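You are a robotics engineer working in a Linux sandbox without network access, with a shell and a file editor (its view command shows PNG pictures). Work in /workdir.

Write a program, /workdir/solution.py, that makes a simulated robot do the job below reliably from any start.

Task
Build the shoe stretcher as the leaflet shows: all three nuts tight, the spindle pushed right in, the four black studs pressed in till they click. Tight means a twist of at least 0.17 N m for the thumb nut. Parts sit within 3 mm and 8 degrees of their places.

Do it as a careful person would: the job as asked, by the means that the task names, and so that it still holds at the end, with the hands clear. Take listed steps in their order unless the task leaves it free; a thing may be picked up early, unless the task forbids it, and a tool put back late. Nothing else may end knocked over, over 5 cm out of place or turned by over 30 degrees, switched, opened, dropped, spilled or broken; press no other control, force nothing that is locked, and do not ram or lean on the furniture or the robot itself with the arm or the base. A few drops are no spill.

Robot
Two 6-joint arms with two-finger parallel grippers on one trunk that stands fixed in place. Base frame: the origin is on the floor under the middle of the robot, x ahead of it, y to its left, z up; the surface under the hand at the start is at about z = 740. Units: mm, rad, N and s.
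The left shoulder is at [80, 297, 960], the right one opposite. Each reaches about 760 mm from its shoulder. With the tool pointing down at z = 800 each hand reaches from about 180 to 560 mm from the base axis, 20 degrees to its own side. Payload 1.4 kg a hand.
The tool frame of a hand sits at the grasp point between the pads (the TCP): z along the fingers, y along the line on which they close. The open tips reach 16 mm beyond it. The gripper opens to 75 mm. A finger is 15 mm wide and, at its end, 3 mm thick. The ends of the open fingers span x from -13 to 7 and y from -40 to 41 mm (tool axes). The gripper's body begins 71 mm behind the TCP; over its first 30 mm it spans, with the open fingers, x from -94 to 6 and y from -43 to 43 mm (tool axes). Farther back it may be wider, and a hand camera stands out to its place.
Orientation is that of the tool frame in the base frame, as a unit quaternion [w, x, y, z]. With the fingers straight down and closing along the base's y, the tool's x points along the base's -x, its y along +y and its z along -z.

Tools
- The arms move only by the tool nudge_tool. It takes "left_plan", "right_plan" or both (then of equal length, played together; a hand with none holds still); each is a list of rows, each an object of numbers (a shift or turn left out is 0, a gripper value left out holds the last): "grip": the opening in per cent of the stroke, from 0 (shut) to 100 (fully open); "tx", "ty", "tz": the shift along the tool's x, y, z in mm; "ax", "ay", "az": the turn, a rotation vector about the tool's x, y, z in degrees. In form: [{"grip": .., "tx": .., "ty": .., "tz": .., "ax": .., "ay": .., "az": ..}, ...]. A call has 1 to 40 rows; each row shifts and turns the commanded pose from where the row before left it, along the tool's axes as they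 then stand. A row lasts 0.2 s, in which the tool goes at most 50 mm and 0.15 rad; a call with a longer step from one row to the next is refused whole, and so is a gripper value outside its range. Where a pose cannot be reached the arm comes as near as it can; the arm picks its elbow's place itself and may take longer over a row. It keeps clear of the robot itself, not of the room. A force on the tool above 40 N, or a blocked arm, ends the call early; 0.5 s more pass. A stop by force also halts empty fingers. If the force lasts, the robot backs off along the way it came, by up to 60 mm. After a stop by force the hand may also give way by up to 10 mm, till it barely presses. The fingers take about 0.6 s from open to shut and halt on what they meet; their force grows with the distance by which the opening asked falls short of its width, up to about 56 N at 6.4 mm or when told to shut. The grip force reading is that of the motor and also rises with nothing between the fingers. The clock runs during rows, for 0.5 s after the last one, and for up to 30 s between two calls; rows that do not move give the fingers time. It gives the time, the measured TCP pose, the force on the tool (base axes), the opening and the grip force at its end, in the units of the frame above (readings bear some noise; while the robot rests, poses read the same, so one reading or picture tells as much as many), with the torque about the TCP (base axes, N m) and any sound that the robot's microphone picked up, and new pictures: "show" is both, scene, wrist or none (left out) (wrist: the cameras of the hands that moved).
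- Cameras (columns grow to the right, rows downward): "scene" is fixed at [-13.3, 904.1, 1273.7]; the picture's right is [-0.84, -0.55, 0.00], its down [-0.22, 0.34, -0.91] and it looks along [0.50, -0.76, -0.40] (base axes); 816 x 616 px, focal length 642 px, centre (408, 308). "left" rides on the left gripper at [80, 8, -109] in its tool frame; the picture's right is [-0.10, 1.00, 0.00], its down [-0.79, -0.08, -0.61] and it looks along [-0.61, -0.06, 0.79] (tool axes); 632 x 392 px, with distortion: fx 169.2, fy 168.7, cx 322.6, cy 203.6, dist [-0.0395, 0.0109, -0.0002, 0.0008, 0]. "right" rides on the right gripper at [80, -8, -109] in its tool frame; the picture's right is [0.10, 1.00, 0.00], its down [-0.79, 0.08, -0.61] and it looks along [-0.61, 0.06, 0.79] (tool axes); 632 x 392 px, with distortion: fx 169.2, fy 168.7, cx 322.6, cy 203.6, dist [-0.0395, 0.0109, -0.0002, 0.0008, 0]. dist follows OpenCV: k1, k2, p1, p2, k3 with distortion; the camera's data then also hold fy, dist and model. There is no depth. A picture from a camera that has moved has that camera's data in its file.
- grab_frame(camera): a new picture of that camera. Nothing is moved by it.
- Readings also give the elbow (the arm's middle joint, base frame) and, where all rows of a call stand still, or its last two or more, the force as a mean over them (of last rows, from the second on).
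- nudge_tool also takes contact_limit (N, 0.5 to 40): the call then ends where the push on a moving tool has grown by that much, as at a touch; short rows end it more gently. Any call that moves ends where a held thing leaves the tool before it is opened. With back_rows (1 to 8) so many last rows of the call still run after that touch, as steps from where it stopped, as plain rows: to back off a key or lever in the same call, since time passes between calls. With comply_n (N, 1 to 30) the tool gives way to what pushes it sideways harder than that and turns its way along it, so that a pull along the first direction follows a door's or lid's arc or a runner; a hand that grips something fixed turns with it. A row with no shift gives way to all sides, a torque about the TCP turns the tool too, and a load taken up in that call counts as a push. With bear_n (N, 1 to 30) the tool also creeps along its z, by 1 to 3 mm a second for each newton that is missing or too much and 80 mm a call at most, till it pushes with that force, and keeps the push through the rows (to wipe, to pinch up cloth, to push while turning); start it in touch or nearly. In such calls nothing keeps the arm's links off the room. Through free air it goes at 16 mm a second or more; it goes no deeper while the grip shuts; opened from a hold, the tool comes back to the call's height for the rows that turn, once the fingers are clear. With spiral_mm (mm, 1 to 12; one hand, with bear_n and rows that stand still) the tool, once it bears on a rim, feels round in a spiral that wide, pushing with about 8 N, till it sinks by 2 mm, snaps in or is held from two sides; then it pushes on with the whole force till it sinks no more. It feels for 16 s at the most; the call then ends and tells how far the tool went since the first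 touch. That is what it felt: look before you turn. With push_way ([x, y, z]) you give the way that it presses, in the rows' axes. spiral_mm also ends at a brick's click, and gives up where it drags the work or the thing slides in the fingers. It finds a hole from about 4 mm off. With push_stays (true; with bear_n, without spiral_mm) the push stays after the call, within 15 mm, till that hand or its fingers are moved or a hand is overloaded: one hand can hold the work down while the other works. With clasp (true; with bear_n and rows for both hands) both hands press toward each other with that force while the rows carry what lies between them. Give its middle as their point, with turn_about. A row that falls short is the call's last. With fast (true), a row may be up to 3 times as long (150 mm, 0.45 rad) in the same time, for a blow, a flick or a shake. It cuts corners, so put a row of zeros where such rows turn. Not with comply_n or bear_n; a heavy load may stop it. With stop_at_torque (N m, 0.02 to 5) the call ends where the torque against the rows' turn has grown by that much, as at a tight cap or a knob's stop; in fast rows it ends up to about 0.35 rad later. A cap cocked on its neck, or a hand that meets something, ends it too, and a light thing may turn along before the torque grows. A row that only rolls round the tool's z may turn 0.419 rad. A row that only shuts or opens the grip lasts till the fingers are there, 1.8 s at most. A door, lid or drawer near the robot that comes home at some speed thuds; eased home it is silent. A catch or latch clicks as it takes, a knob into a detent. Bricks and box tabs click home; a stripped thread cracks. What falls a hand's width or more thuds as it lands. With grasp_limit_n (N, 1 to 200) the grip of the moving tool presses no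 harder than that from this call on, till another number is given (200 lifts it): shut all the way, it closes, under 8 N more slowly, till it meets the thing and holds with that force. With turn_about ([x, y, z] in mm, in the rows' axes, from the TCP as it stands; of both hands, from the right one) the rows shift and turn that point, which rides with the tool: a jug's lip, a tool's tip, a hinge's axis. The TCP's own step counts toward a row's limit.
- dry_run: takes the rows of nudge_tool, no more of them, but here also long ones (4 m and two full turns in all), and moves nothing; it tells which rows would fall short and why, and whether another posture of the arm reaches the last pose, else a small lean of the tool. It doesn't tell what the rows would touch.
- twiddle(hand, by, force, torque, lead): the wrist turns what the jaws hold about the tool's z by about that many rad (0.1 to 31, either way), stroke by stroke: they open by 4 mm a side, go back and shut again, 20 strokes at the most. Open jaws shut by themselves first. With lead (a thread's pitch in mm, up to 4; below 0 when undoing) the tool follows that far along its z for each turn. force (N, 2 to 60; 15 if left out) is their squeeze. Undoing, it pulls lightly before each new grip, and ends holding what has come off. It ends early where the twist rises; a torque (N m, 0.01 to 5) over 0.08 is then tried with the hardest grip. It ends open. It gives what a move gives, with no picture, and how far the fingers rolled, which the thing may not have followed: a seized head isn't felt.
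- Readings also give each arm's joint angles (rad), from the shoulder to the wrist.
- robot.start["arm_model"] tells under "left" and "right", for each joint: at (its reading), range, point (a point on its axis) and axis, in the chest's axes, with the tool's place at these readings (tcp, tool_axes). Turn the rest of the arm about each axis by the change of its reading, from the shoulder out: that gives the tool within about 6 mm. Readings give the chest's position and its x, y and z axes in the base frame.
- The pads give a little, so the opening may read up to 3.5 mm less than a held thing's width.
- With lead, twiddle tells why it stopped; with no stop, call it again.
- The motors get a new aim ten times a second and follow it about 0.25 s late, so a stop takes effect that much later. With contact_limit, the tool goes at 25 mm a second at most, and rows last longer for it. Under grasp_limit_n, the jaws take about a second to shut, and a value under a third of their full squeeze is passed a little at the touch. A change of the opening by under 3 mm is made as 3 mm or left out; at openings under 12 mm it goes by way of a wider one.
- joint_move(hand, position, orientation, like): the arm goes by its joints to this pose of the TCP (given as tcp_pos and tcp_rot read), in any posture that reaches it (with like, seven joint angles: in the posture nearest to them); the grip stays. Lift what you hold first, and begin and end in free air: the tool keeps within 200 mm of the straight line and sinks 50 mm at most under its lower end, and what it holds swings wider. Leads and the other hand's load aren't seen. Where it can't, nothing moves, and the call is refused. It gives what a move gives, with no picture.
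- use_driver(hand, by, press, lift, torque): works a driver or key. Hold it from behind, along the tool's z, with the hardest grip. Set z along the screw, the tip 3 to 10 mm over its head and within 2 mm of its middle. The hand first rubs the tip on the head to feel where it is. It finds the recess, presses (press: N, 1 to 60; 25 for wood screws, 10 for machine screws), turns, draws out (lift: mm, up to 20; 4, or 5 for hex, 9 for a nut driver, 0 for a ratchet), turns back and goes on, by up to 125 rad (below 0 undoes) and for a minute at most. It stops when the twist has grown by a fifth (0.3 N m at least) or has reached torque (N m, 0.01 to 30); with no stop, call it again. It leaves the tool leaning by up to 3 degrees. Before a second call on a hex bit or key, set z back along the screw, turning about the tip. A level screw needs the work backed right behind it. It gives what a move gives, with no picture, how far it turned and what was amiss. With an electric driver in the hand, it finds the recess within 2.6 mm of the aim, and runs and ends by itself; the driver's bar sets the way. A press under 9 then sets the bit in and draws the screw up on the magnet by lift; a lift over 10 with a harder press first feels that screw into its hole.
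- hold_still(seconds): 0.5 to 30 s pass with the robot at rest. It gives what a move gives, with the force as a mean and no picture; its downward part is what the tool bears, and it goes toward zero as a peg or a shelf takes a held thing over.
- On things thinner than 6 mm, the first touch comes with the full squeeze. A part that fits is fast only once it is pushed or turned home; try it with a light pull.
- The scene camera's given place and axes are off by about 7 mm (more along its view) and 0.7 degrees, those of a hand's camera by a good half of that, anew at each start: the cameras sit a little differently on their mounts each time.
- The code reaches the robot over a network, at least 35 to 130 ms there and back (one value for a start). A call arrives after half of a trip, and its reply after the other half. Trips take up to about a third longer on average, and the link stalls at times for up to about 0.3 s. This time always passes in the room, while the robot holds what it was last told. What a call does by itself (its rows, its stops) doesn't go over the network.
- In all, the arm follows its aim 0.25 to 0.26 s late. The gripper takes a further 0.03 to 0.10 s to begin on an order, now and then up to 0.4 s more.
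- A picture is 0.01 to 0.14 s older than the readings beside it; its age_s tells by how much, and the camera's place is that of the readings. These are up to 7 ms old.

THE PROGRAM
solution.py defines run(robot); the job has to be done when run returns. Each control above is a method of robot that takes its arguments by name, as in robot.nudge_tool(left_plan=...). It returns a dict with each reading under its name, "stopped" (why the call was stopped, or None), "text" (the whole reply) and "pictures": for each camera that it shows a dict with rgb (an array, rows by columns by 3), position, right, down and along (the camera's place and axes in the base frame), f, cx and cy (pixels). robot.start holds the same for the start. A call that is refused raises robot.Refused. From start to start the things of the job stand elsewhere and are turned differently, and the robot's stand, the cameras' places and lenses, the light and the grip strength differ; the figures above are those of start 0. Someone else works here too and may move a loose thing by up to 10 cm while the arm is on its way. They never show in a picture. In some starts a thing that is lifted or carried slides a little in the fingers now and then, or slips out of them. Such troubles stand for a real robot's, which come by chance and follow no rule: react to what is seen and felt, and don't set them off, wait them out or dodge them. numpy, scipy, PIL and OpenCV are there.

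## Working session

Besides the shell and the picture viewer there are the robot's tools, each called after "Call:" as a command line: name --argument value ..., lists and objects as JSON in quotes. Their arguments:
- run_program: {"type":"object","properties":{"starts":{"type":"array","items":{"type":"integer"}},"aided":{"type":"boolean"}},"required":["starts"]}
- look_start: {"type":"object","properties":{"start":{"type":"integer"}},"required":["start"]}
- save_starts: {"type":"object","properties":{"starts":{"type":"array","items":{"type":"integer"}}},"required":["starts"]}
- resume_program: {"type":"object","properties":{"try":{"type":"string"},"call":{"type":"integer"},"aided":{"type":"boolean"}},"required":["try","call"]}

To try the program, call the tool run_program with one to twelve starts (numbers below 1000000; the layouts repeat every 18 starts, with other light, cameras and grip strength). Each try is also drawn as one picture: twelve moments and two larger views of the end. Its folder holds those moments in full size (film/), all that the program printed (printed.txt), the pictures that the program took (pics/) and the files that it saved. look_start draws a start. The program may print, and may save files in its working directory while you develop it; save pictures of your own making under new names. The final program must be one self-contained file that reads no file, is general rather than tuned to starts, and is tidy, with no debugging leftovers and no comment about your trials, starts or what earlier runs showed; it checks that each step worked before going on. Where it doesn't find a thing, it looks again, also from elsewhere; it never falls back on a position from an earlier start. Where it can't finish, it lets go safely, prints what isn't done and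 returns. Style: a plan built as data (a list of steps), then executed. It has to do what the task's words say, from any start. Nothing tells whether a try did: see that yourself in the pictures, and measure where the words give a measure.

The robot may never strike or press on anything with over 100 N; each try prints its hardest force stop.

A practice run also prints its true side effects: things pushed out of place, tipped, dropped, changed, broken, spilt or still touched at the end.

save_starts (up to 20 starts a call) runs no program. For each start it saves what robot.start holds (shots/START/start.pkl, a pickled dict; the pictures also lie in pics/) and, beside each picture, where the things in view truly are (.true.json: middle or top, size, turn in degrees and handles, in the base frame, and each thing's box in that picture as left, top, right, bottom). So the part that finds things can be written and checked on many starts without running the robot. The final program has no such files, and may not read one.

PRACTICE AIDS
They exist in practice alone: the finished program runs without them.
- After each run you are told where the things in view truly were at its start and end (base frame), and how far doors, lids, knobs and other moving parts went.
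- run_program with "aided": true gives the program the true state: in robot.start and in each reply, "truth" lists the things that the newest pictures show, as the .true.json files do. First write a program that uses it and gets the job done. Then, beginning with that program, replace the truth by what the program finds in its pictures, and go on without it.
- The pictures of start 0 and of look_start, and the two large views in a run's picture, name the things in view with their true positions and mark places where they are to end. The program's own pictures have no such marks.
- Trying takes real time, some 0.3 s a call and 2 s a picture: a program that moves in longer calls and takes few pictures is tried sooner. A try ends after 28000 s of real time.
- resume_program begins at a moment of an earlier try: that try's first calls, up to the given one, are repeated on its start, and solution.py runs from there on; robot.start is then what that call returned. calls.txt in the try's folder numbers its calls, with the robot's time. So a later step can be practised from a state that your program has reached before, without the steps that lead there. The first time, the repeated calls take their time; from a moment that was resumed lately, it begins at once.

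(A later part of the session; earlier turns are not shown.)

```bash
cd /workdir; cat src/p7_hand.py src/p4_world.py
```

```text
# ---------------------------------------------------------------- moving

class Hand(Arm):
    """Moves one arm. Goals are true poses; the aim is the commanded pose, in the arm's own reckoning."""

    def __init__(self, world, name, robot):
        super().__init__(world, name)
        self.robot, self.load, self.parked, self.creep = robot, None, False, 0
        self.take_in(robot.start)
        self.read(robot.start)
        self.aim = self.reading
        self.find_mount(robot.start["pictures"][name])

    def take_in(self, reply):
        self.text, self.joints = reply.get("text") or "", reply[f"{self.name}_joint angles"]

    def call(self, control, aim, **options):
        """Uses a control of the robot to get to an aim. False if the move was stopped or fell short."""
        try:
            reply = getattr(self.robot, control)(**options)
        except self.robot.Refused as refusal:
            raise Trouble(f"the robot refused a move: {refusal}") from None
        self.take_in(reply)
        for arm in self.world.arms:
            arm.read(reply)
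        done = not reply["stopped"] and "out of reach" not in self.text
        self.aim, self.creep = (aim, self.creep + 1) if done else (self.reading, np.inf)
        if self.load and ("left the tool" in self.text or self.opening < 1.5):
            raise Trouble(f"the {self.drop().kind} slipped out")
        return done

    def drop(self):
        """Notes that the hand no longer has its load."""
        thing, self.load = self.load, None
        self.world.lose(thing)
        return thing

    def reset_aim(self):
        """The command creeps from call to call and is only roughly known after a stop; a joint move sets it anew."""
        if self.creep > 4:
            with contextlib.suppress(Trouble):
                self.call("joint_move", self.aim, hand=self.name, position=self.aim[:3, 3].tolist(), like=list(self.joints),
                          orientation=np.roll(Rotation.from_matrix(self.aim[:3, :3]).as_quat(), 1).tolist())
                self.creep = 0

    def rows(self, aims, pace, degrees_a_row):
        """Rows that lead through the aims, each with the aim at which it ends."""
        here = self.aim
        for aim in aims:
            mm, degrees = gap_between(here, aim)
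            count, start = max(1, int(np.ceil(max(mm / pace, degrees / degrees_a_row) - 1e-6))), here
            for k in range(1, count + 1):
                there = blend(start, aim, k / count)
                move = move_of(inverse(here) @ there) / np.repeat([DEG, 1], 3)
                yield dict(zip(("ax", "ay", "az", "tx", "ty", "tz"), move.round(4).tolist())), there
                here = there

    def drive(self, aims, pace, opening=None, **options):
        """Goes through aims at so many mm a row. False if it was stopped on the way."""
        steps = list(self.rows(aims, pace, 24 if options.get("fast") else min(8.4, pace / 2)))
        if opening is not None:
            steps[0][0]["grip"] = float(np.clip(opening / 0.75, 0, 100))
        for first in range(0, len(steps), 40):
            part = steps[first:first + 40]
            if not self.call("nudge_tool", part[-1][1], **{f"{self.name}_plan": [row for row, _ in part]}, **options):
                return False
        return True

    def go(self, goals, pace, opening=None, **options):
        return self.drive([self.reading_for(T) for T in goals], pace, opening, **options)

    def ease(self, goal, pace):
        """Goes on down to a goal, allowing for how far the tool now trails its command sideways."""
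        lag = np.clip(self.aim[:3, 3] - self.reading[:3, 3], -2, 2) * (0.8, 0.8, 0)
        return self.drive([shift(*lag) @ self.reading_for(goal)], pace)

    def rise(self, mm, pace=14):
        self.drive([shift(z=mm) @ self.aim], pace)

    def grip(self, opening):
        self.drive([self.aim], 1, opening)

    def sweep(self, A, B):
        """Poses from A to B along which the joints turn evenly and the height changes evenly."""
        qa, qb = arm_joints(self.side, A), arm_joints(self.side, B)
        count = int(max(np.abs(qb - qa).max() / 0.068, gap_between(A, B)[0] / 18)) + 1
        path = np.array([arm_chain(self.side, q)[6] for q in np.linspace(qa, qb, count + 1)])
        path[:, 2, 3] = np.linspace(A[2, 3], B[2, 3], count + 1)
        path[0], path[-1] = A, B
        return path

    def drawn_in(self, T):
        """The tool upright and near the shoulder, on the same bearing and with the same roll."""
        q = arm_joints(self.side, T)
        place = arm_base(self.side) + (360 * np.cos(q[0]), 360 * np.sin(q[0]), -110)
        return tool_pose(place, (q[0] + np.clip(q[5], -1.6, 1.6)) / DEG)

    def path_to(self, goal, terrain, opening):
        """A path that keeps the hand and its load above the terrain."""
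        here, paths = self.pose(), []
        margin = (13 if self.load else 24) + 35 * bool(self.world.lost)
        points = [finger_probes(opening), finger_probes(self.opening), BODY_PROBES]
        points += [carry(self.load.local, self.load.shape.laden(self.load.load()).probes)] if self.load else []
        for stations in ([here, goal], [here, self.drawn_in(here), self.drawn_in(goal), goal]):
            path = np.vstack([self.sweep(A, B) for A, B in zip(stations, stations[1:])])
            needed = np.maximum(terrain.depth(2, path, np.vstack(points)) + margin, 0)
            apart = np.abs(np.arange(len(path))[:, None] - np.arange(len(path)))
            lifts = (needed - 8 * np.maximum(apart - 2, 0)).max(1).clip(0)
            path[:, 2, 3] += lifts
            q = arm_joints(self.side, path)
            beyond = np.maximum(JOINT_LOW - q, q - JOINT_HIGH).clip(0).max()
            path = [path[0]] * (1 + (lifts[0] > 8)) + [*path[2:-1:2]] + [path[-1]] * (1 + (lifts[-1] > 8)) + [goal]
            paths.append((len(path) + lifts.max() / 5 + 500 * beyond, path))
        return min(paths, key=lambda entry: entry[0])[1]

    def travel(self, goal, terrain, opening=None):
        self.parked = False
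        for _ in range(3):
            self.reset_aim()
            path = self.path_to(goal, terrain, self.opening if opening is None else opening)
            if self.go(path, 45, opening) or gap_between(self.pose(), goal)[0] < 12:
                return
        raise Trouble(f"the {self.name} hand did not get to its goal")

    def snapshot(self):
        return self.world.view(self, self.robot.grab_frame(camera=self.name)["pictures"][self.name])

    def look(self, *wanted):
        """Updates the things near the camera; tells for each wanted one whether it is about where it should be."""
        world, view = self.world, self.snapshot()
        near = [(norm(t.middle() - view.pose[:3, 3]), t) for t in world.things
                if t.kind in LOOKS and not t.holder and t not in wanted and view.inside(view.project(t.middle()))]
        for distance, thing in sorted(near, key=lambda entry: entry[0] / np.sqrt(entry[1].shape.radius))[:4]:
            if distance < 400:
                world.track(self, view, thing, ())
        for thing in wanted:
            thing.unsettle(thing.play(0.3, 0.5))
        self.view = view
        return [world.track(self, view, thing) for thing in wanted]


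# ---------------------------------------------------------------- what is known

def on_table(T, degrees, mm):
    """The covariance, in the axes of T, of sliding and turning on a level surface."""
    M = np.kron(np.eye(2), T[:3, :3].T)
    return M @ scatter((0.02, 0.02, degrees), (mm, mm, 0.03)) @ M.T


class Thing:
    """A part or fixture. Its holder is a hand, the frame or, on the table, None."""

    def __init__(self, world, kind, T, doubt, holder=None):
        self.world, self.kind, self.shape = world, kind, SHAPES[kind]
        self.slot = world.spare.pop() if world.spare else world.reserve(6)
        self.score, self.credit, self.nearest = 0.0, 0.0, np.inf
        self.place(T, doubt, holder)
        world.things.append(self)

    def place(self, T, doubt, holder=None):
        self.holder, self.local = holder, inverse(holder.pose()) @ T if holder else T
        self.world.doubt[self.slot, :] = self.world.doubt[:, self.slot] = 0
        self.unsettle(doubt)

    def unsettle(self, doubt):
        self.world.doubt[self.slot, self.slot] += doubt

    def pose(self):
        return self.holder.pose() @ self.local if self.holder else self.local

    def riders(self):
        return [thing for thing in self.world.things if thing.holder is self]

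    def load(self):
        return [(rider.kind, rider.local) for rider in self.riders()]

    def middle(self):
        return carry(self.pose(), self.shape.middle)

    def sway(self):
        """How the thing moves with each unknown of the world."""
        J = self.holder.sway() if self.holder else np.zeros((6, len(self.world.doubt)))
        J[:, self.slot] += twist_map(self.pose())
        return J

    def play(self, degrees, mm):
        """The covariance of the ways in which it may have been moved."""
        if isinstance(self.holder, Arm):
            return scatter(degrees, mm / 2)
        return scatter(degrees / 4, mm / 4) if self.holder else on_table(self.pose(), degrees, mm)


class Arm:
    """An arm's readings, and the calibration that turns them into the true pose of its tool."""

    SPREAD = np.r_[[1.2 * DEG] * 5, 2.5 * DEG, [2.0] * 3, [0.25 * DEG] * 3, [1.0] * 3, np.array([0.1, 0.3, 0.4]) * DEG]
    SAG_JOINTS, SAG = (1, 3, 4), np.array([0.06, 0.45, 0.85]) * DEG
    SLACK = scatter(0.13, 0.45)

    def __init__(self, world, name):
        self.world, self.name, self.side = world, name, SIDES[name]
        self.slot, self.slack = world.reserve(len(self.SPREAD)), world.reserve(6)
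        world.doubt[self.slot, self.slot] = np.diag(self.SPREAD ** 2)
        world.doubt[self.slack, self.slack] = self.SLACK
        self.reading, self.opening, self.mount, self.tone, self.known = None, 75.0, None, None, None

    def read(self, reply):
        w, x, y, z = reply[f"{self.name}_tcp_rot"]
        reading = pose(reply[f"{self.name}_tcp_pos"], Rotation.from_quat([x, y, z, w]).as_matrix())
        if self.reading is not None:
            mm, degrees = gap_between(self.reading, reading)
            keep, world = np.exp(-0.15 * np.sqrt(mm + 3 * degrees)), self.world
            world.errors[self.slack] *= keep
            world.doubt[self.slack, :] *= keep
            world.doubt[:, self.slack] *= keep
            world.doubt[self.slack, self.slack] += (1 - keep ** 2) * self.SLACK
        self.reading, self.opening, self.known = reading, reply[f"{self.name}_gripper_width"], None
        self.force = np.array(reply[f"{self.name}_force"], float)
        self.torque = np.array(reply[f"{self.name}_ft_torque"], float)

    def _terms(self, q):
        """The stand's pose, the joints' errors, the tool's offset and the levers of the hand's weight."""
        errors, frames = self.world.errors[self.slot], arm_chain(self.side, q)
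        tilt = np.r_[self.world.errors[self.world.tilt], 0]
        stand = shift(*errors[6:9]) @ spin(tilt, 1 / DEG, arm_base(0))
        weight = carry(frames[5], -70 * Z)
        levers = np.array([np.cross(Z, weight - frames[j][:3, 3]) @ frames[j][:3, int(j < 4)] / 100
                           for j in self.SAG_JOINTS])
        offsets = errors[:6].copy()
        offsets[list(self.SAG_JOINTS)] += levers * (self.SAG + errors[15:])
        return stand, offsets, nudge(errors[9:15] + self.world.errors[self.slack]), levers

    def pose(self):
        if self.known is None:
            q = arm_joints(self.side, self.reading)
            stand, offsets, tool, levers = self._terms(q)
            frames = [stand @ F for F in arm_chain(self.side, q + offsets)]
            T, J = frames[6] @ tool, np.zeros((6, len(self.world.doubt)))
            joints = np.array([twist_map(F)[:, axis] for F, axis in zip(frames, (2, 1, 1, 1, 0, 2))]).T
            J[:, self.world.tilt] = twist_map(pose(arm_base(0)))[:, :2]
            J[:, self.slot] = np.c_[joints, np.eye(6)[:, 3:], twist_map(T), joints[:, self.SAG_JOINTS] * levers]
            J[:, self.slack] = twist_map(T)
            self.known = T, J
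        return self.known[0]

    def pose_for(self, reading):
        """Where the tool truly is when the arm reads so."""
        q = arm_joints(self.side, reading)
        stand, offsets, tool, _ = self._terms(q)
        return stand @ arm_chain(self.side, q + offsets)[6] @ tool

    def sway(self):
        self.pose()
        return self.known[1].copy()

    def reading_for(self, T):
        """What the arm reads when its tool truly is at T."""
        stand, offsets, tool, _ = self._terms(arm_joints(self.side, T))
        return arm_chain(self.side, arm_joints(self.side, inverse(stand) @ T @ inverse(tool)) - offsets)[6]

    def bodies(self, T=None):
        T = self.pose() if T is None else T
        return [(FINGERS[s], T @ shift(y=s * self.opening / 2)) for s in FINGERS] + [(PALM, T)]

    def find_mount(self, picture):
        """Where the camera sits on the hand, from the outline of the open fingers."""
        view = View(picture)
        view.pose = inverse(self.reading) @ view.pose
        level = np.log(view.image).mean(2)
        view.colours = np.dstack([level < np.median(level[330:380, 300:350]) + 0.45] * HOLE).astype(np.float32)
        *fingers, palm = self.bodies(np.eye(4))
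        both = Shape([(carry(T, corners), BLACK) for shape, T in fingers for corners in shape.corners], crease=179)
        lever = twist_map(view.pose)
        doubt = lever @ scatter(0.25, 3.5) @ lever.T
        T = view.search(view.outline(both, np.eye(4), [palm]), np.eye(4), doubt)
        self.mount = inverse(view.refine(both, T, doubt, [palm], (3, 2, 1.5, 1.5))) @ view.pose


class World:
    """A Kalman filter over the errors of both arms and the poses of all things."""

    MATCH, FIND = 0.5, 0.55

    def __init__(self):
        self.errors, self.doubt, self.spare = np.zeros(0), np.zeros((0, 0)), []
        self.arms, self.things, self.loads, self.lost = [], [], dict(HOLDERS), []
        self.tilt = self.reserve(2)
        self.doubt[self.tilt, self.tilt] = np.eye(2) * DEG ** 2

    def reserve(self, count):
        self.errors, self.doubt = np.pad(self.errors, (0, count)), np.pad(self.doubt, (0, count))
        for arm in self.arms:
            arm.known = None
        return slice(len(self.errors) - count, len(self.errors))

    def named(self, kind):
        return [thing for thing in self.things if thing.kind == kind]

    def forget(self, thing):
        if thing.kind in HOLDERS and len(self.named(thing.kind)) == 1:
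            self.loads[thing.kind] = thing.load()
        for rider in thing.riders():
            self.forget(rider)
        self.things.remove(thing)
        self.spare.append(thing.slot)

    def lose(self, thing):
        """Forgets a thing, and notes where to look for it."""
        self.lost.append(thing.middle())
        self.forget(thing)

    def bodies(self, but=None):
        return [(thing.shape, thing.pose()) for thing in self.things if not but or but not in (thing, thing.holder)]

    def screens(self, but=None):
        return [body for arm in self.arms for body in arm.bodies()] + self.bodies(but)

    def view(self, arm, picture):
        view = View(picture)
        view.pose = arm.pose() @ arm.mount
        if arm.tone is None:
            arm.tone = view.table_tone()
        view.sort_colours(arm.tone)
        return view

    def track(self, arm, view, thing, plays=(3, 10)):
        """Fits a thing to a picture and learns from it. True: seen; False: not there; None: out of sight."""
        T, screens, shape = thing.pose(), self.screens(thing), thing.shape.laden(thing.load())
        outline = view.outline(shape, T, screens)
        if outline.rim.sum() < 12:
            return None
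        J = twist_map(inverse(T)) @ (thing.sway() - arm.sway())
        best = (-1, 0, T, 0)
        for play, search, odds in [(0, False, 1), (0, True, 0.95)] + [(thing.play(k, k), True, 0.8) for k in plays]:
            doubt = 2 * J @ self.doubt @ J.T + play + scatter(0.15, 0.2)
            found = view.refine(shape, view.search(outline, T, doubt) if search else T, doubt, screens)
            fitted = view.outline(shape, found, screens)
            if odds * view.support(fitted) > best[0]:
                best = (odds * view.support(fitted), view.agreement(fitted), found, play)
            if best[1] > self.MATCH + 0.2:
                break
        _, thing.score, found, play = best
        if thing.score < self.MATCH:
            return False
        thing.unsettle(play)
        self.learn_laden(arm, view, thing, found)
        return True

    def choose(self, arm, view, thing, poses, doubt):
        """Puts a thing at the first of the poses, or at one that the picture bears out clearly better; False if none."""
        screens, shape = self.screens(thing), thing.shape.laden(thing.load())
        fits = [view.refine(shape, view.search(view.outline(shape, T, screens), T, doubt, 4, 150), doubt, screens)
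                for T in poses]
        outlines = [view.outline(shape, T, screens) for T in fits]
        best = int(np.argmax([view.support(outline) * (0.8 if k else 1) for k, outline in enumerate(outlines)]))
        thing.score = view.agreement(outlines[best])
        if thing.score > self.MATCH:
            thing.place(poses[best], doubt, thing.holder)
            self.learn_laden(arm, view, thing, fits[best])
        return thing.score > self.MATCH

    def learn_laden(self, arm, view, thing, found):
        """Learns from a thing and from the best seen of those that ride on it."""
        if not thing.riders():
            return self.learn(arm, view, thing, found)
        moved, fits = found @ inverse(thing.pose()), []
        for member in [thing, *thing.riders()]:
            screens = [body for a in self.arms for body in a.bodies()]
            screens += [(t.shape, moved @ t.pose() if thing in (t, t.holder) else t.pose())
                        for t in self.things if t is not member]
            T = view.refine(member.shape, moved @ member.pose(), scatter(0.4, 0.5), screens, (1.5, 1.5))
            outline = view.outline(member.shape, T, screens)
            if view.agreement(outline) > self.MATCH:
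                fits.append((-outline.rim.sum(), len(fits), member, inverse(view.pose) @ T))
        for _, _, member, seen in sorted(fits)[:4]:
            self.learn(arm, view, member, view.pose @ seen)

    def learn(self, arm, view, thing, found):
        """Takes in that the picture shows a thing at the pose found."""
        T, shape = thing.pose(), thing.shape
        J = twist_map(inverse(T)) @ (thing.sway() - arm.sway())
        pixel = norm(T[:3, 3] - view.pose[:3, 3]) / view.focal[0]
        screens = self.screens(thing) + [(rider.shape, found @ rider.local) for rider in thing.riders()]
        H, g = view.evidence(view.outline(shape, found, screens), 1.5, found)
        soften = np.linalg.inv(np.eye(6) + H @ scatter(0.2 * pixel / shape.radius / DEG, 0.1 * pixel))
        H, g = soften @ H, soften @ (g + H @ move_of(inverse(T) @ found))
        expected = J @ self.doubt @ J.T
        gain = np.linalg.inv(np.eye(6) + H @ expected)
        if (gain @ g) @ expected @ (gain @ g) > 30:
            thing.unsettle(thing.play(3, 3))
            gain = np.linalg.inv(np.eye(6) + H @ J @ self.doubt @ J.T)
        reach = self.doubt @ J.T
        self.doubt -= reach @ gain @ H @ reach.T
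        self.doubt = (self.doubt + self.doubt.T) / 2
        change = reach @ gain @ g
        self.errors += change
        for other in self.things:
            other.local = other.local @ nudge(change[other.slot])
        for other in self.arms:
            other.known = None
        view.pose = arm.pose() @ arm.mount

    def observe(self, arm, view, kinds, fallen=False, area=None):
        """Follows the known things in a picture, corrects those of these kinds that were mistaken, adds new ones."""
        def distance(T):
            return norm(T[:3, 3] - view.pose[:3, 3])

        def rate(thing, score):
            thing.credit = 0.7 * thing.credit + (score - 0.42) * min(1.5, 300 / distance(thing.pose()))
            if score > self.FIND:
                thing.nearest = min(thing.nearest, distance(thing.pose()))

        for thing in sorted(self.things, key=lambda t: distance(t.pose()) / t.shape.radius):
            thing.score = 0.0
            if thing.kind in LOOKS and distance(thing.pose()) < 600 and not thing.holder:
                seen = self.track(arm, view, thing, ())
                if seen or (seen is False and view.share_shown(thing.shape, thing.pose(), self.screens(thing)) > 0.8):
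                    rate(thing, thing.score)
        open_to_doubt = [t for t in self.things if t.kind in kinds and not t.holder and (
            t.score < self.MATCH or (t.kind not in HOLDERS and distance(t.pose()) < 1.1 * t.nearest))]
        settled = [t for t in self.things if t not in open_to_doubt and t.holder not in open_to_doubt]
        for score, kind, guess, found in list(self.discover(arm, view, kinds, settled, fallen, area)):
            shape = SHAPES[kind]
            rivals = [t for t in open_to_doubt if t in self.things and norm(t.middle() - carry(found, shape.middle)) < 22]
            same = [t for t in rivals if t.kind == kind and t.score > self.MATCH
                    and gap_between(shape.alike(found, t.pose()), t.pose())[1] < 15]
            if same or any(score < t.score + 0.04 or (distance(found) > 1.3 * t.nearest and t.credit > score - 0.42)
                           for t in rivals):
                continue
            for rival in rivals:
                self.forget(rival)
            thing = Thing(self, kind, guess, on_table(guess, 30, 50) + scatter(4, 1) * (guess[2, 2] < 0.99))
            for load, place in self.loads.get(kind, ()):
                Thing(self, load, guess @ place, scatter(0.5, 0.6), thing)
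            self.learn(arm, view, thing, found)
            rate(thing, score)
        for kind in kinds:
            ranked = sorted(self.named(kind), key=lambda t: (not t.holder, -t.credit))
            for k, thing in enumerate(ranked):
                if not thing.holder and (k >= COUNTS[kind] or thing.credit < -0.15):
                    self.forget(thing)

    def discover(self, arm, view, kinds, settled, fallen=False, area=None):
        """What the picture shows of these kinds besides the settled things: score, kind, first guess and fit."""
        screens = [body for a in self.arms for body in a.bodies()] + [(t.shape, t.pose()) for t in settled]
        shapes = {kind: SHAPES[kind].laden(self.loads.get(kind)) for kind in kinds}
        for colour in sorted({LOOKS[kind][0] for kind in kinds}):
            akin = {WOOD: (BRASS, 0.9), BRASS: (WOOD, 0.75), BLUE: (WOOD, bool(self.loads["frame"]))}.get(colour, (0, 0))
            field = view.colours[..., colour] + akin[1] * view.colours[..., akin[0]]
            field = 2 * field - 1 + sum(view.colours[..., c] for c in (BLACK, RED) if c != colour)
            for _ in range(2):
                free = 1 - cv2.dilate(paint([p for body in screens for p in view.patches(*body)], view.size), None)
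                before = len(screens)
                for blob in view.blobs(colour, free, area):
                    fits = [(*self.try_out(arm, view, shape, T, screens), kind, T) for kind, shape in shapes.items()
                            if LOOKS[kind][0] == colour
                            for T in view.best_guesses(kind, shape, fallen, field * free, blob)]
                    score, T, kind, guess = max(fits, key=lambda fit: fit[0], default=(0, 0, 0, 0))
                    if score > self.FIND and all(norm(S[:3, 3] - T[:3, 3]) > 18 for _, S in screens):
                        screens.append((shapes[kind], T))
                        yield score, kind, guess, T
                if len(screens) == before:
                    break

    def try_out(self, arm, view, shape, guess, screens):
        J = twist_map(inverse(guess)) @ arm.sway()
        doubt = J @ self.doubt @ J.T + on_table(guess, 5, 0.03 * shape.radius + 2)
        doubt += scatter(0.15, 0.2) if guess[2, 2] > 0.99 else scatter(4, 0.5)
        T = view.refine(shape, view.search(view.outline(shape, guess, screens), guess, doubt, 4, 150), doubt, screens)
        score = view.agreement(view.outline(shape, T, screens))
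        return score * min(1, view.share_shown(shape, T, screens) + 0.3), T
```

```bash
cd /workdir; cat src/p1_shapes.py src/p6_plan.py
```

```text
# ---------------------------------------------------------------- shapes

BLUE, WOOD, BRASS, BLACK, RED, WHITE, STEEL, BARE, HOLE = range(9)


def thin(points, mm):
    return points[np.unique((points / mm).round(), axis=0, return_index=True)[1]]


def prism(corners, low, high):
    return [(x, y, z) for x, y in corners for z in (low, high)]


def box(x0, x1, y0, y1, low, high):
    return prism(itertools.product((x0, x1), (y0, y1)), low, high)


def lathe(profile, x=0.0, y=0.0, sides=24):
    """A round body from (radius, height) pairs."""
    angles = np.arange(sides) * 2 * np.pi / sides
    grow = np.cos(np.pi / sides) ** -0.5
    return [(x + r * grow * np.cos(a), y + r * grow * np.sin(a), z) for r, z in profile for a in angles]


def lathe_x(profile, sides=24):
    return np.array(lathe(profile, sides=sides))[:, [2, 0, 1]]


def rounded(corners, radii, steps=6):
    corners, out = np.array(corners, float), []
    for i, (p, r) in enumerate(zip(corners, radii)):
        a, b = unit(corners[i - 1] - p), unit(corners[(i + 1) % len(corners)] - p)
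        half = np.arccos(a @ b) / 2
        centre = p + unit(a + b) * r / np.sin(half)
        u, v = p + a * r / np.tan(half) - centre, p + b * r / np.tan(half) - centre
        out += [centre + unit(u * (1 - t) + v * t) * r for t in np.linspace(0, 1, steps)]
    return out


class Shape:
    """A union of convex solids with round marks on it, and sample points along its edges."""

    def __init__(self, solids, marks=(), step=1.5, crease=40, axis=None, twofold=False):
        self.axis, self.twofold = axis, twofold
        self.planes, self.corners, self.colours, rows = [], [], [], []
        for k, (points, colour) in enumerate(solids):
            hull = ConvexHull(np.array(points, float))
            self.planes.append(np.unique(hull.equations.round(5), axis=0))
            self.corners.append(hull.points[hull.vertices])
            self.colours.append(colour)
            rows += [(*row, colour, k) for row in self._edges(hull, step, crease)]
        rows = np.array(rows)
        outside = np.ones(len(rows), bool)
        for (k, planes), normal in itertools.product(enumerate(self.planes), (rows[:, 6:9], rows[:, 9:12])):
            probe = rows[:, :3] + 0.15 * normal
            outside &= (rows[:, -1] == k) | ((probe @ planes[:, :3].T + planes[:, 3]).max(1) > 0.05)
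        self._take(np.array([*rows[outside], *((*row, HOLE, -1) for mark in marks for row in self._mark(*mark))]))

    def _take(self, rows):
        self.rows = rows
        self.points, self.tangents, self.face_a, self.face_b = np.split(rows[:, :12], 4, axis=1)
        self.lengths, self.sharp, self.colour = rows[:, 12], rows[:, 13] > 0, rows[:, 14].astype(int)
        self.vertices = np.vstack(self.corners)
        self.middle = (self.vertices.min(0) + self.vertices.max(0)) / 2
        self.radius = norm(self.vertices - self.middle).max()
        self.balls = [(c.mean(0), norm(c - c.mean(0)).max()) for c in self.corners]
        self.probes = thin(self.points, 4)

    @staticmethod
    def _edges(hull, step, crease):
        normals = hull.equations[:, :3]
        for f, (triangle, neighbours) in enumerate(zip(hull.simplices, hull.neighbors)):
            for j, g in enumerate(neighbours):
                bend = normals[f] @ normals[g]
                if g > f and bend < 1 - 1e-7:
                    a, b = hull.points[triangle[j - 2]], hull.points[triangle[j - 1]]
                    length = norm(b - a)
                    count = max(1, round(length / step))
                    for t in (np.arange(count) + 0.5) / count:
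                        yield (*(a + t * (b - a)), *((b - a) / length), *normals[f], *normals[g],
                               length / count, bend < np.cos(crease * DEG))

    @staticmethod
    def _mark(centre, normal, radius):
        u = unit(np.cross(normal, (0.3, 0.5, 0.1)))
        count = round(2 * np.pi * radius)
        for a in np.arange(count) * 2 * np.pi / count:
            out = np.cos(a) * u + np.sin(a) * np.cross(normal, u)
            yield (*(centre + radius * out), *np.cross(normal, out), *normal, *out, 1.0, False)

    def laden(self, load):
        """This shape joined with others, given as (kind, pose) pairs."""
        if not load:
            return self
        whole, rows = copy.copy(self), [self.rows]
        for kind, T in load:
            part = SHAPES[kind]
            whole.planes = whole.planes + [planes @ inverse(T) for planes in part.planes]
            whole.corners = whole.corners + [carry(T, corners) for corners in part.corners]
            whole.colours = whole.colours + part.colours
            rows.append(np.c_[carry(T, part.points), part.rows[:, 3:12] @ np.kron(np.eye(3), T[:3, :3].T),
                              part.rows[:, 12:]])
        whole._take(np.vstack(rows))
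        return whole

    def hides(self, eye, points):
        """Which points lie behind this shape, seen from the eye."""
        far = norm(points - eye)
        rays, hidden = (points - eye) / far[:, None], np.zeros(len(points), bool)
        for planes, (centre, radius) in zip(self.planes, self.balls):
            along = rays @ (centre - eye)
            near = (centre - eye) @ (centre - eye) - along ** 2 < radius ** 2
            i = np.flatnonzero(near & (along - radius < far) & ~hidden)
            if len(i):
                slope = rays[i] @ planes[:, :3].T
                slope[np.abs(slope) < 1e-9] = 1e-9
                hit = -(planes[:, :3] @ eye + planes[:, 3] + 0.05) / slope
                enter, leave = np.where(slope < 0, hit, -1e9).max(1), np.where(slope > 0, hit, 1e9).min(1)
                hidden[i] = (enter < leave) & (enter < far[i] - 0.8) & (leave > 0)
        return hidden

    def visible(self, eye):
        """The edge points seen from the eye, and which of them are on the silhouette."""
        to_eye = unit(eye - self.points)
        a, b = (to_eye * self.face_a).sum(1), (to_eye * self.face_b).sum(1)
        mark = self.colour == HOLE
        rim = (a * b < 0) & ~mark
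        i = np.flatnonzero(rim | (self.sharp & (a > 0) & (b > 0)) | (mark & (a > 0.25)))
        i = i[~self.hides(eye, self.points[i])]
        return i, rim[i]

    def body_centre(self, colour):
        corners = np.vstack([corners for corners, c in zip(self.corners, self.colours) if c == colour])
        return (corners.min(0) + corners.max(0)) / 2

    def twins(self):
        """The turns that leave it as it is."""
        if self.axis is not None:
            return [spin(self.axis, angle) for angle in range(0, 360, 15)]
        return [spin(Z, angle) for angle in ((0, 180) if self.twofold else (0,))]

    def alike(self, A, B):
        """Of the poses that look the same as A, the nearest to B."""
        if self.axis is not None:
            *vector, scalar = Rotation.from_matrix(A[:3, :3].T @ B[:3, :3]).as_quat()
            return A @ spin(self.axis, 2 * np.arctan2(self.axis @ vector, scalar) / DEG)
        return min((A @ twin for twin in self.twins()), key=lambda T: gap_between(T, B)[1])

    def lying(self, up):
        """Its pose on a level surface, with its middle over the origin and this direction of its own upward."""
        T = pose(turn=Rotation.align_vectors([Z], [unit(up)])[0].as_matrix())
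        return shift(*-carry(T, self.middle)[:2], -carry(T, self.vertices)[:, 2].min()) @ T


def frame_shape():
    plate = rounded([(9.9, -30.9), (107.7, -23.9), (107.7, 23.9), (9.9, 30.9)], [6] * 4)
    pins = [(27, 24, 2.9, 50.6), (27, -24, 2.9, 50.6), (-90, 13.5, 2.9, 49.8), (-90, -13.5, 2.45, 14.9),
            (98, 16, 2.45, 8.9), (98, -16, 2.45, 8.9)]
    solids = [(box(-107.9, -73.1, -23.9, 23.9, 0, 3.5), BLUE), (box(-74, 11, -8.95, 8.95, 0, 3.5), BLUE),
              (prism(plate, 0, 3.5), BLUE)]
    return Shape(solids + [(lathe([(r, 2.5), (r, h - 0.6), (r - 0.6, h)], x, y, 16), STEEL) for x, y, r, h in pins])


TOE_HOLE = (-53.0, 2.0, 30.8)
TOE_SOCKETS = ((-8.0, 3.1, 34.9), (32.0, -5.9, 30.3))


def toe_shape(side):
    stations = (-66, -40, -10, 20, 40, 52, 60, 66)
    width = PchipInterpolator(stations, (30.2, 36.4, 39.6, 40.8, 35.3, 29.2, 21.7, 10.1))
    height = PchipInterpolator(stations, (34.9, 37.0, 35.1, 31.1, 27.6, 23.1, 17.9, 8.6))
    points, inner = [], -20.9
    for x in (-66, -53, -40, -25, -10, 5, 20, 30, 40, 46, 52, 56, 60, 63, 66):
        w, h = width(x), height(x)
        points += [(x, inner, 0), (x, inner + 0.935 * w, 0)]
        points += [(x, inner + w * np.cos(a) ** 0.49, h * (0.07 + 0.93 * np.sin(a) ** 0.49))
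                   for a in np.linspace(0, np.pi / 2, 9)]
    planes = np.unique(ConvexHull(points).equations.round(7), axis=0)
    solids = []
    for x0, x1, y0, top in ((-67, -37.3, -11.5, 30.8), (-41.4, -37.3, -17, 30.8), (-38.3, -22.8, -17, 50),
                            (-23.8, 6.5, -9.5, 50), (5.5, 70, inner, 50)):
        cuts = [[-1, 0, 0, x0], [1, 0, 0, -x1], [0, -1, 0, y0], [0, 0, 1, -top]]
        piece = HalfspaceIntersection(np.vstack([planes, cuts]), np.array([(x0 + x1) / 2, y0 + 2, 5.0]))
        solids.append((piece.intersections * [1, side, 1], WOOD))
    solids += [(lathe([(5.5, z - 6), (5.5, z)], x, side * y), BRASS) for x, y, z in TOE_SOCKETS]
    marks = [((x, side * y, z), Z, r) for (x, y, z), r in zip((TOE_HOLE, *TOE_SOCKETS), (3.35, 2.8, 2.8))]
    return Shape(solids, marks, crease=55)


def heel_shape():
    def section(e):
        corners = [(-17.4 + e, -24.6 + e), (17.8 - e, -24.6 + e), (17.8 - e, 24.6 - e), (-17.4 + e, 24.6 - e)]
        return rounded(corners, [8.2 - e, 3 - e / 2, 3 - e / 2, 17.4 - e], 7)

    marks = [((2.1, 13.5, 33.2), Z, 3.3), ((-17.4, 0, 14.2), -X, 4.1), ((17.8, 0, 14.2), X, 4.1)]
    return Shape([(prism(section(0), 0, 31.7) + prism(section(1.5), 0, 33.2), WOOD)], marks, crease=50)


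def finger_shape(side):
    def section(z, back, inner, outer):
        return [(7, 0, z), (7, side * outer, z), (back, side * inner, z), (back, side * max(outer * 0.7, inner + 0.5), z)]

    tip = section(14.5, -6.7, 0, 2.3) + [(x, side * y, 16) for x in (5.4, -4.7) for y in (0, 1.6)]
    middle = section(-11.6, -26.3, 0, 7)
    root = section(-44.5, -63.9, 5.3, 20.7) + section(-58, -63.9, 7.5, 26)
    return Shape([(tip + middle, BLACK), (middle + root, BLACK)], crease=179)


SHAPES = {
    "frame": frame_shape(),
    "left toe": toe_shape(1),
    "right toe": toe_shape(-1),
    "heel": heel_shape(),
    "wedge": Shape([(prism([(x, s * y) for x, y in ((-13.4, 11.8), (2, 11.8), (13.1, 5.9)) for s in (1, -1)],
                           0, 39.2), BLACK)], [((-13.4, 0, 14), -X, 4.5)]),
    "bearing": Shape([(box(-10.8, 10.8, -9.8, 9.8, 0, 29.6), BRASS)],
                     [((10.8 * s, 0, 14.3), s * X, 4.5) for s in (1, -1)], twofold=True),
    "link": Shape([(box(-11.8, 11.8, -31.9, 31.9, 0, 3.6), STEEL)],
                  [((0, 24 * s, 3.6), Z, 3.55) for s in (1, -1)], twofold=True),
    "nut": Shape([(lathe([(10.3, 4.3), (11.3, 5.3), (11.3, 12.6), (10.3, 13.6)], sides=32), BRASS),
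                  (lathe([(7.2, 0), (7.2, 5.3)]), BRASS)],
                 [((0, 0, 13.6), Z, 3.1), ((0, 0, 0), -Z, 3.1)], crease=50, axis=Z),
    "stud": Shape([(lathe([(7.8, 6), (7.8, 15), (6.3, 18.5), (4.1, 19.7)]), BLACK),
                   (lathe([(2.4, 0), (2.4, 7)], sides=12), BLACK)], crease=60, axis=Z),
    "spindle": Shape([(lathe_x([(3.85, -58.4), (3.85, 117.7), (2.1, 120.2)], 16), STEEL),
                      (lathe_x([(7.9, -57.4), (8.7, -74)]), RED),
                      (lathe_x([(8.7, -74), (12.3, -95), (11.9, -113), (6.9, -119.7)]), RED)],
                     crease=70, axis=X),
    "board": Shape([(box(-119.9, 119.9, -64.8, 64.8, 0, 7.2), WOOD)], step=3),
    "rack": Shape([(box(-75, 75, -19.85, 19.85, 0, 13.3), WOOD)], step=3, twofold=True),
    "leaflet": Shape([([(x, y + back, z) for x in (-210, 210) for y, z in ((0, 0), (135, 265)) for back in (0, 60)],
                       WHITE)], step=8),
}
FINGERS = {side: finger_shape(side) for side in (1, -1)}
PALM = Shape([(box(-94, 12, -45, 45, -101, -70), BLACK), (box(-90, 12, -68, 68, -80, -58), BLACK),
              (lathe([(32, -100), (32, -260)], -44, 0, 8), BLACK)], step=10)
CAMERA = Shape([([(x, y, z) for x, z in ((94, -98), (66, -119), (82, -141), (110, -119)) for y in (-26, 26)], BLACK),
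                (box(-12, 70, -14, 14, -142, -120), BLACK)], step=10)
SIX_WAYS = (Z, X, -X, Y, -Y, -Z)
LOOKS = {
    "board": (WOOD, [Z]),
    "frame": (BLUE, [Z]),
    "rack": (WOOD, [Z]),
    "left toe": (WOOD, [Z, (0.09, 1, 0), -Y, (-0.11, 0, -1)]),
    "right toe": (WOOD, [Z, (0.09, -1, 0), Y, (-0.11, 0, -1)]),
    "heel": (WOOD, SIX_WAYS),
    "wedge": (BLACK, SIX_WAYS),
    "bearing": (BRASS, [Z, X, Y]),
    "nut": (BRASS, [Z, -Z, X, (0.79, 0, 0.61)]),
    "stud": (BLACK, [X, (0.75, 0, 0.66), -Z]),
    "spindle": (RED, [(-0.04, 0, 1)]),
    "link": (STEEL, [Z]),
}
COUNTS = {**dict.fromkeys(LOOKS, 1), "nut": 3, "stud": 4}
HOLDERS = {
    "frame": [],
    "board": [("link", flat(70.1, -16.8, 90, 18)), ("spindle", shift(-9, 44.4, 24))],
    "rack": [("stud", shift(x, 0, 8)) for x in (-54, -18, 18, 54)],
}


# ---------------------------------------------------------------- planning

FINGER_PROBES = np.vstack([thin(FINGERS[1].points[FINGERS[1].points[:, 2] > -8], 5), thin(FINGERS[1].points, 16)])
BODY_PROBES = np.vstack([PALM.vertices, CAMERA.vertices, thin(np.vstack([PALM.points, CAMERA.points]), 36)])
PAD_PROBES = np.array([(x, 0, z) for z in range(-12, 16, 3) for x in np.linspace(7, -6.7 - 0.75 * (14.5 - z), 5)])
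JOINT_MARGIN = np.array([0.1, 0.1, 0.15, 0.06, 0.06, 0.1])
HOVER, STOP_COST = 45, 2.0


def finger_probes(opening):
    one = FINGER_PROBES + np.asarray(opening)[..., None, None] * Y / 2
    return np.concatenate([one, one * (1, -1, 1)], axis=-2)


def carry_each(poses, points):
    return points @ poses[..., :3, :3].swapaxes(-1, -2) + poses[..., None, :3, 3]


class Terrain:
    """Height maps of the work area: as it is, and widened by a small and a large margin."""

    def __init__(self, bodies):
        chart = relief(bodies)
        self.charts = [chart, widen(chart, 2.5), widen(chart, 10)]

    def depth(self, margin, poses, points):
        """How far the points, carried by each of the poses, reach into the terrain."""
        points = carry_each(poses, points)
        return (lookup(self.charts[margin], points) - points[..., 2]).max(-1)

    def cost(self, margin, tools, openings):
        """Infinite where the hand would touch something, and small where it would come close."""
        fingers = finger_probes(openings)
        blocked = (self.depth(margin, tools, fingers) > 0) | (self.depth(2, tools, BODY_PROBES) > -3)
        return np.where(blocked, np.inf, 0.4 * (self.depth(margin + 1, tools, fingers) > 0))


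def reach_cost(arm, tools):
    """Infinite where the arm cannot take the tool, and small where a joint is near its limit."""
    q = arm_joints(arm.side, tools) - arm.world.errors[arm.slot][:6]
    slack = np.minimum(q - JOINT_LOW, JOINT_HIGH - q) - JOINT_MARGIN
    return np.where(slack.min(-1) < 0, np.inf, 0.5 * (np.clip(1 - slack / 0.25, 0, 1) ** 2).sum(-1))


@dataclass
class Pinch:
    """Where the fingers can close on a part: the point between them, and the direction in which they close."""
    point: tuple
    across: np.ndarray
    width: float
    cost: float = 0.0
    fits: bool = True


def toe_pinches(side):
    return [Pinch((-52, 0.5 * side, 19), Y, 24.1), Pinch((-58, -0.3 * side, 25), Y, 22.4, 0.5),
            Pinch((-9, 4.3 * side, 25), Y, 27.7, 0.8, False), Pinch((22, -0.5 * side, 17), Y, 40.7, 0.4, False),
            Pinch((44, -4 * side, 11), Y, 33.8, 1.5, False)]


PINCHES = {
    "frame": [Pinch((27, 0, 40), Y, 53.8), Pinch((-3, 0, 3.3), Y, 17.9), Pinch((-50, 0, 3.3), Y, 17.9, 1.0)]
    + [Pinch((27, y, 40), spin(Z, yaw)[:3, 0], 5.8, 1.0) for y in (24, -24) for yaw in range(0, 180, 30)],
    "left toe": toe_pinches(1),
    "right toe": toe_pinches(-1),
    "heel": [Pinch((0, 0, 20), X, 35.2), Pinch((6, 0, 20), Y, 49.2, 0.3)],
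    "wedge": [Pinch((-5, 0, 34.2), Y, 23.6), Pinch((-5, 0, 24), Y, 23.6, 0, False), Pinch((0, 0, 24), X, 26.5, 0.5, False)],
    "bearing": [Pinch((0, 0, 26.6), Y, 19.6), Pinch((0, 0, 26.6), X, 21.6, 0.3),
                Pinch((0, 0, 15), Y, 19.6, 0, False), Pinch((0, 0, 15), X, 21.6, 0, False)],
    "link": [Pinch((0, 0, 3), X, 23.6), Pinch((0, 0, 3), Y, 63.8, 0.8)],
    "nut": [Pinch((0, 0, 10.5), Y, 22.6)],
    "stud": [Pinch((0, 0, 14), Y, 15.6)],
    "spindle": [Pinch((-15, 0, -2), Y, 7.7), Pinch((20, 0, -2), Y, 7.7, 0.5, False),
                Pinch((60, 0, -2), Y, 7.7, 1.5, False)],
}
HANDLE = Pinch((-104, 0, -5), Y, 24.4)
GRIP = [("tool", float, (4, 4)), ("square", float, (4, 4)), ("width", float), ("cost", float), ("fits", bool)]
SKEWS = list(itertools.product(range(-45, 46, 15), range(-30, 31, 15)))


def combine(*choices):
    """All products of one pose from each list of (pose, cost) choices, with the sums of their costs."""
    poses, costs = np.eye(4)[None], np.zeros(1)
    for options in choices:
        poses = (poses[:, None] @ np.array([T for T, _ in options])).reshape(-1, 4, 4)
        costs = np.add.outer(costs, [cost for _, cost in options]).ravel()
    return poses, costs


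def grips_on(kind, pinches, tilts=range(-180, 180, 15), skews=((0, 0),)):
    """Tool poses in a part's axes. A skewed grip is turned and leant off the square one that it closes to."""
    shape, grips = SHAPES[kind], []
    twins = shape.twins()[:12] if shape.axis is Z else shape.twins() if shape.axis is X else [np.eye(4)]
    rest = ([(spin(Z, 0), 0), (spin(Z, 180), 0)], [(shift(z=-10), 0), (shift(z=-13.5), 0.6)])
    tilts = [(spin(Y, tilt), 0) for tilt in tilts]
    for pinch in pinches:
        at = [(twin @ pose(pinch.point), pinch.cost) for twin in twins]
        facing = [(pose(turn=Rotation.align_vectors([pinch.across], [Y])[0].as_matrix()) @ DOWN, 0)]
        square, _ = combine(at, facing, tilts, *rest)
        pads = carry_each(square, np.vstack([PAD_PROBES + s * (pinch.width / 2 + 1.5) * Y for s in (1, -1)]))
        free = ~np.any([(pads @ planes[:, :3].T + planes[:, 3]).max(-1).min(-1) < 0 for planes in shape.planes], axis=0)
        for yaw, lean in skews:
            tools, costs = combine(at, [(spin(Z, yaw), (yaw / 25) ** 2)], facing, tilts,
                                   [(spin(X, lean), (lean / 15) ** 2)], *rest)
            grips += [(tools[k], square[k], pinch.width, costs[k], pinch.fits) for k in np.flatnonzero(free)]
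    return np.rec.array(grips, dtype=GRIP)


class Routes:
    """The ways to bring a thing to a goal, at once or by way of stops on the table.

    A goal is a list of poses that the thing passes in one grip; without goals, any stop will do that leaves it upright.
    """

    def __init__(self, job, thing, goals, grips=None):
        self.job, self.thing, self.goals = job, thing, goals
        self.terrain = job.terrain(but=thing)
        self.grips = grips_on(thing.kind, PINCHES[thing.kind]) if grips is None else grips

    def costs(self, T, grips, terrain, margin, spare, strict=30):
        """For each hand and each grip, the cost of holding the thing at a pose."""
        tools = T @ grips.tool
        slant = np.arccos(np.clip(-tools[:, 2, 2], -1, 1)) / DEG
        costs = np.full((2, len(tools)), np.inf)
        use = np.flatnonzero(slant < 66)
        for k, hand in enumerate(self.job.hands):
            costs[k, use] = np.maximum(reach_cost(hand, tools[use]), reach_cost(hand, shift(z=30) @ tools[use]))
        use = np.flatnonzero(np.isfinite(costs).any(0))
        costs[:, use] += terrain.cost(margin, tools[use], np.minimum(grips.width[use] + spare, 75))
        return costs + 0.5 * (slant / strict) ** 2

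    def to_goals(self, grips):
        """For each goal, hand and grip, the cost of finishing there."""
        if not self.goals:
            return np.full((1, 2, len(grips)), np.inf)
        strict = 30 if self.thing.kind == "frame" else 15
        costs = [np.max([self.costs(T, grips, self.terrain, 0, 7, strict) for T in goal], axis=0) for goal in self.goals]
        return np.where(grips.fits, costs, np.inf)

    def to_stops(self, grips):
        return np.array([self.costs(T, grips, self.terrain, 1, 14) for T in self.stops]) + self.stop_costs[:, None, None]

    @cached_property
    def free_places(self):
        shape, ups = self.thing.shape, LOOKS[self.thing.kind][1]
        if self.thing.kind != "stud" and self.thing.pose()[2, :3] @ ups[0] > 0.8:
            ups = ups[:1]
        room = np.minimum(room_in((self.terrain.charts[0] <= TABLE) & ~self.job.reserved), self.job.table - 15)
        spots, places = np.mgrid[260:540:10, -330:331:10].reshape(2, -1).T, []
        for (k, up), yaw in itertools.product(enumerate(ups), range(0, 360, 30)):
            rest = spin(Z, yaw) @ shape.lying(up)
            clear = lookup(room, spots[:, None] + thin(carry(rest, shape.probes)[:, :2], 8)).min(1)
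            for anchor in ((420, 220), (420, -220), (340, 0)):
                best = np.argmax(np.minimum(clear, 40) - 0.15 * norm(spots - anchor) - 99 * (clear < 10))
                if clear[best] >= 10:
                    places.append((shift(*spots[best], TABLE) @ rest, max(0, 1 - clear[best] / 35), k == 0))
        if not places:
            raise Trouble(f"there is no free place for the {self.thing.kind}")
        return [np.array(column) for column in zip(*places)]

    stops = property(lambda self: self.free_places[0])
    stop_costs = property(lambda self: self.free_places[1])

    @cached_property
    def onward(self):
        """For each stop, the cost from there on; for each hand and grip, the same while it holds the thing."""
        at_stops, holding = self.to_stops(self.grips), self.to_goals(self.grips).min(0)
        for _ in range(3):
            from_stop = (at_stops + holding + self.grips.cost).min((1, 2)) + STOP_COST
            from_stop[self.free_places[2] & (not self.goals)] = 0
            holding = np.minimum(holding, (at_stops + from_stop[:, None, None]).min(0))
        return from_stop, holding

    def first(self):
        """The hand, the grip and the opening with which to begin."""
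        T, terrain = self.thing.pose(), self.job.terrain()

        def best(grips, spares, later):
            costs = np.array([self.costs(T, grips, terrain, 1, spare) + 0.25 * k for k, spare in enumerate(spares)])
            costs += later + grips.cost
            for spare in range(6, max(spares), 10):
                costs[np.array(spares) > spare] += self.costs(T, grips, self.terrain, 0, spare) * 1e-3
            k, side, index = np.unravel_index(np.argmin(costs + self.job.whim(costs.shape[1:])), costs.shape)
            return costs[k, side, index], self.job.hands[side], grips[index], min(grips.width[index] + spares[k], 75)

        cost, *choice = best(self.grips, (24, 16, 10), self.to_goals(self.grips).min(0))
        if cost > STOP_COST:
            cost, *choice = best(self.grips, (24, 16, 10), self.onward[1])
        if np.isinf(cost) and np.isfinite(self.onward[0]).any():
            cost, *choice = best(grips_on(self.thing.kind, PINCHES[self.thing.kind], range(-60, 61, 5), SKEWS), (50, 30), 0)
        if np.isinf(cost):
            raise Trouble(f"there is no way to bring the {self.thing.kind}")
        return choice

    def next(self, hand, grip):
        """Where to take the thing, as it now lies in the hand: a goal, or a stop with None for the goal."""
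        held, side = np.rec.array([grip.item()], dtype=GRIP), self.job.hands.index(hand)
        held.tool[0] = inverse(self.thing.local)
        direct = self.to_goals(held)[:, side, 0]
        if direct.min() > STOP_COST:
            by_stop = self.to_stops(held)[:, side, 0] + self.onward[0]
            if by_stop.min() < direct.min():
                return None, self.stops[by_stop.argmin()]
        if np.isinf(direct.min()):
            raise Trouble(f"there is nowhere to take the {self.thing.kind}")
        return self.goals[direct.argmin()], None
```

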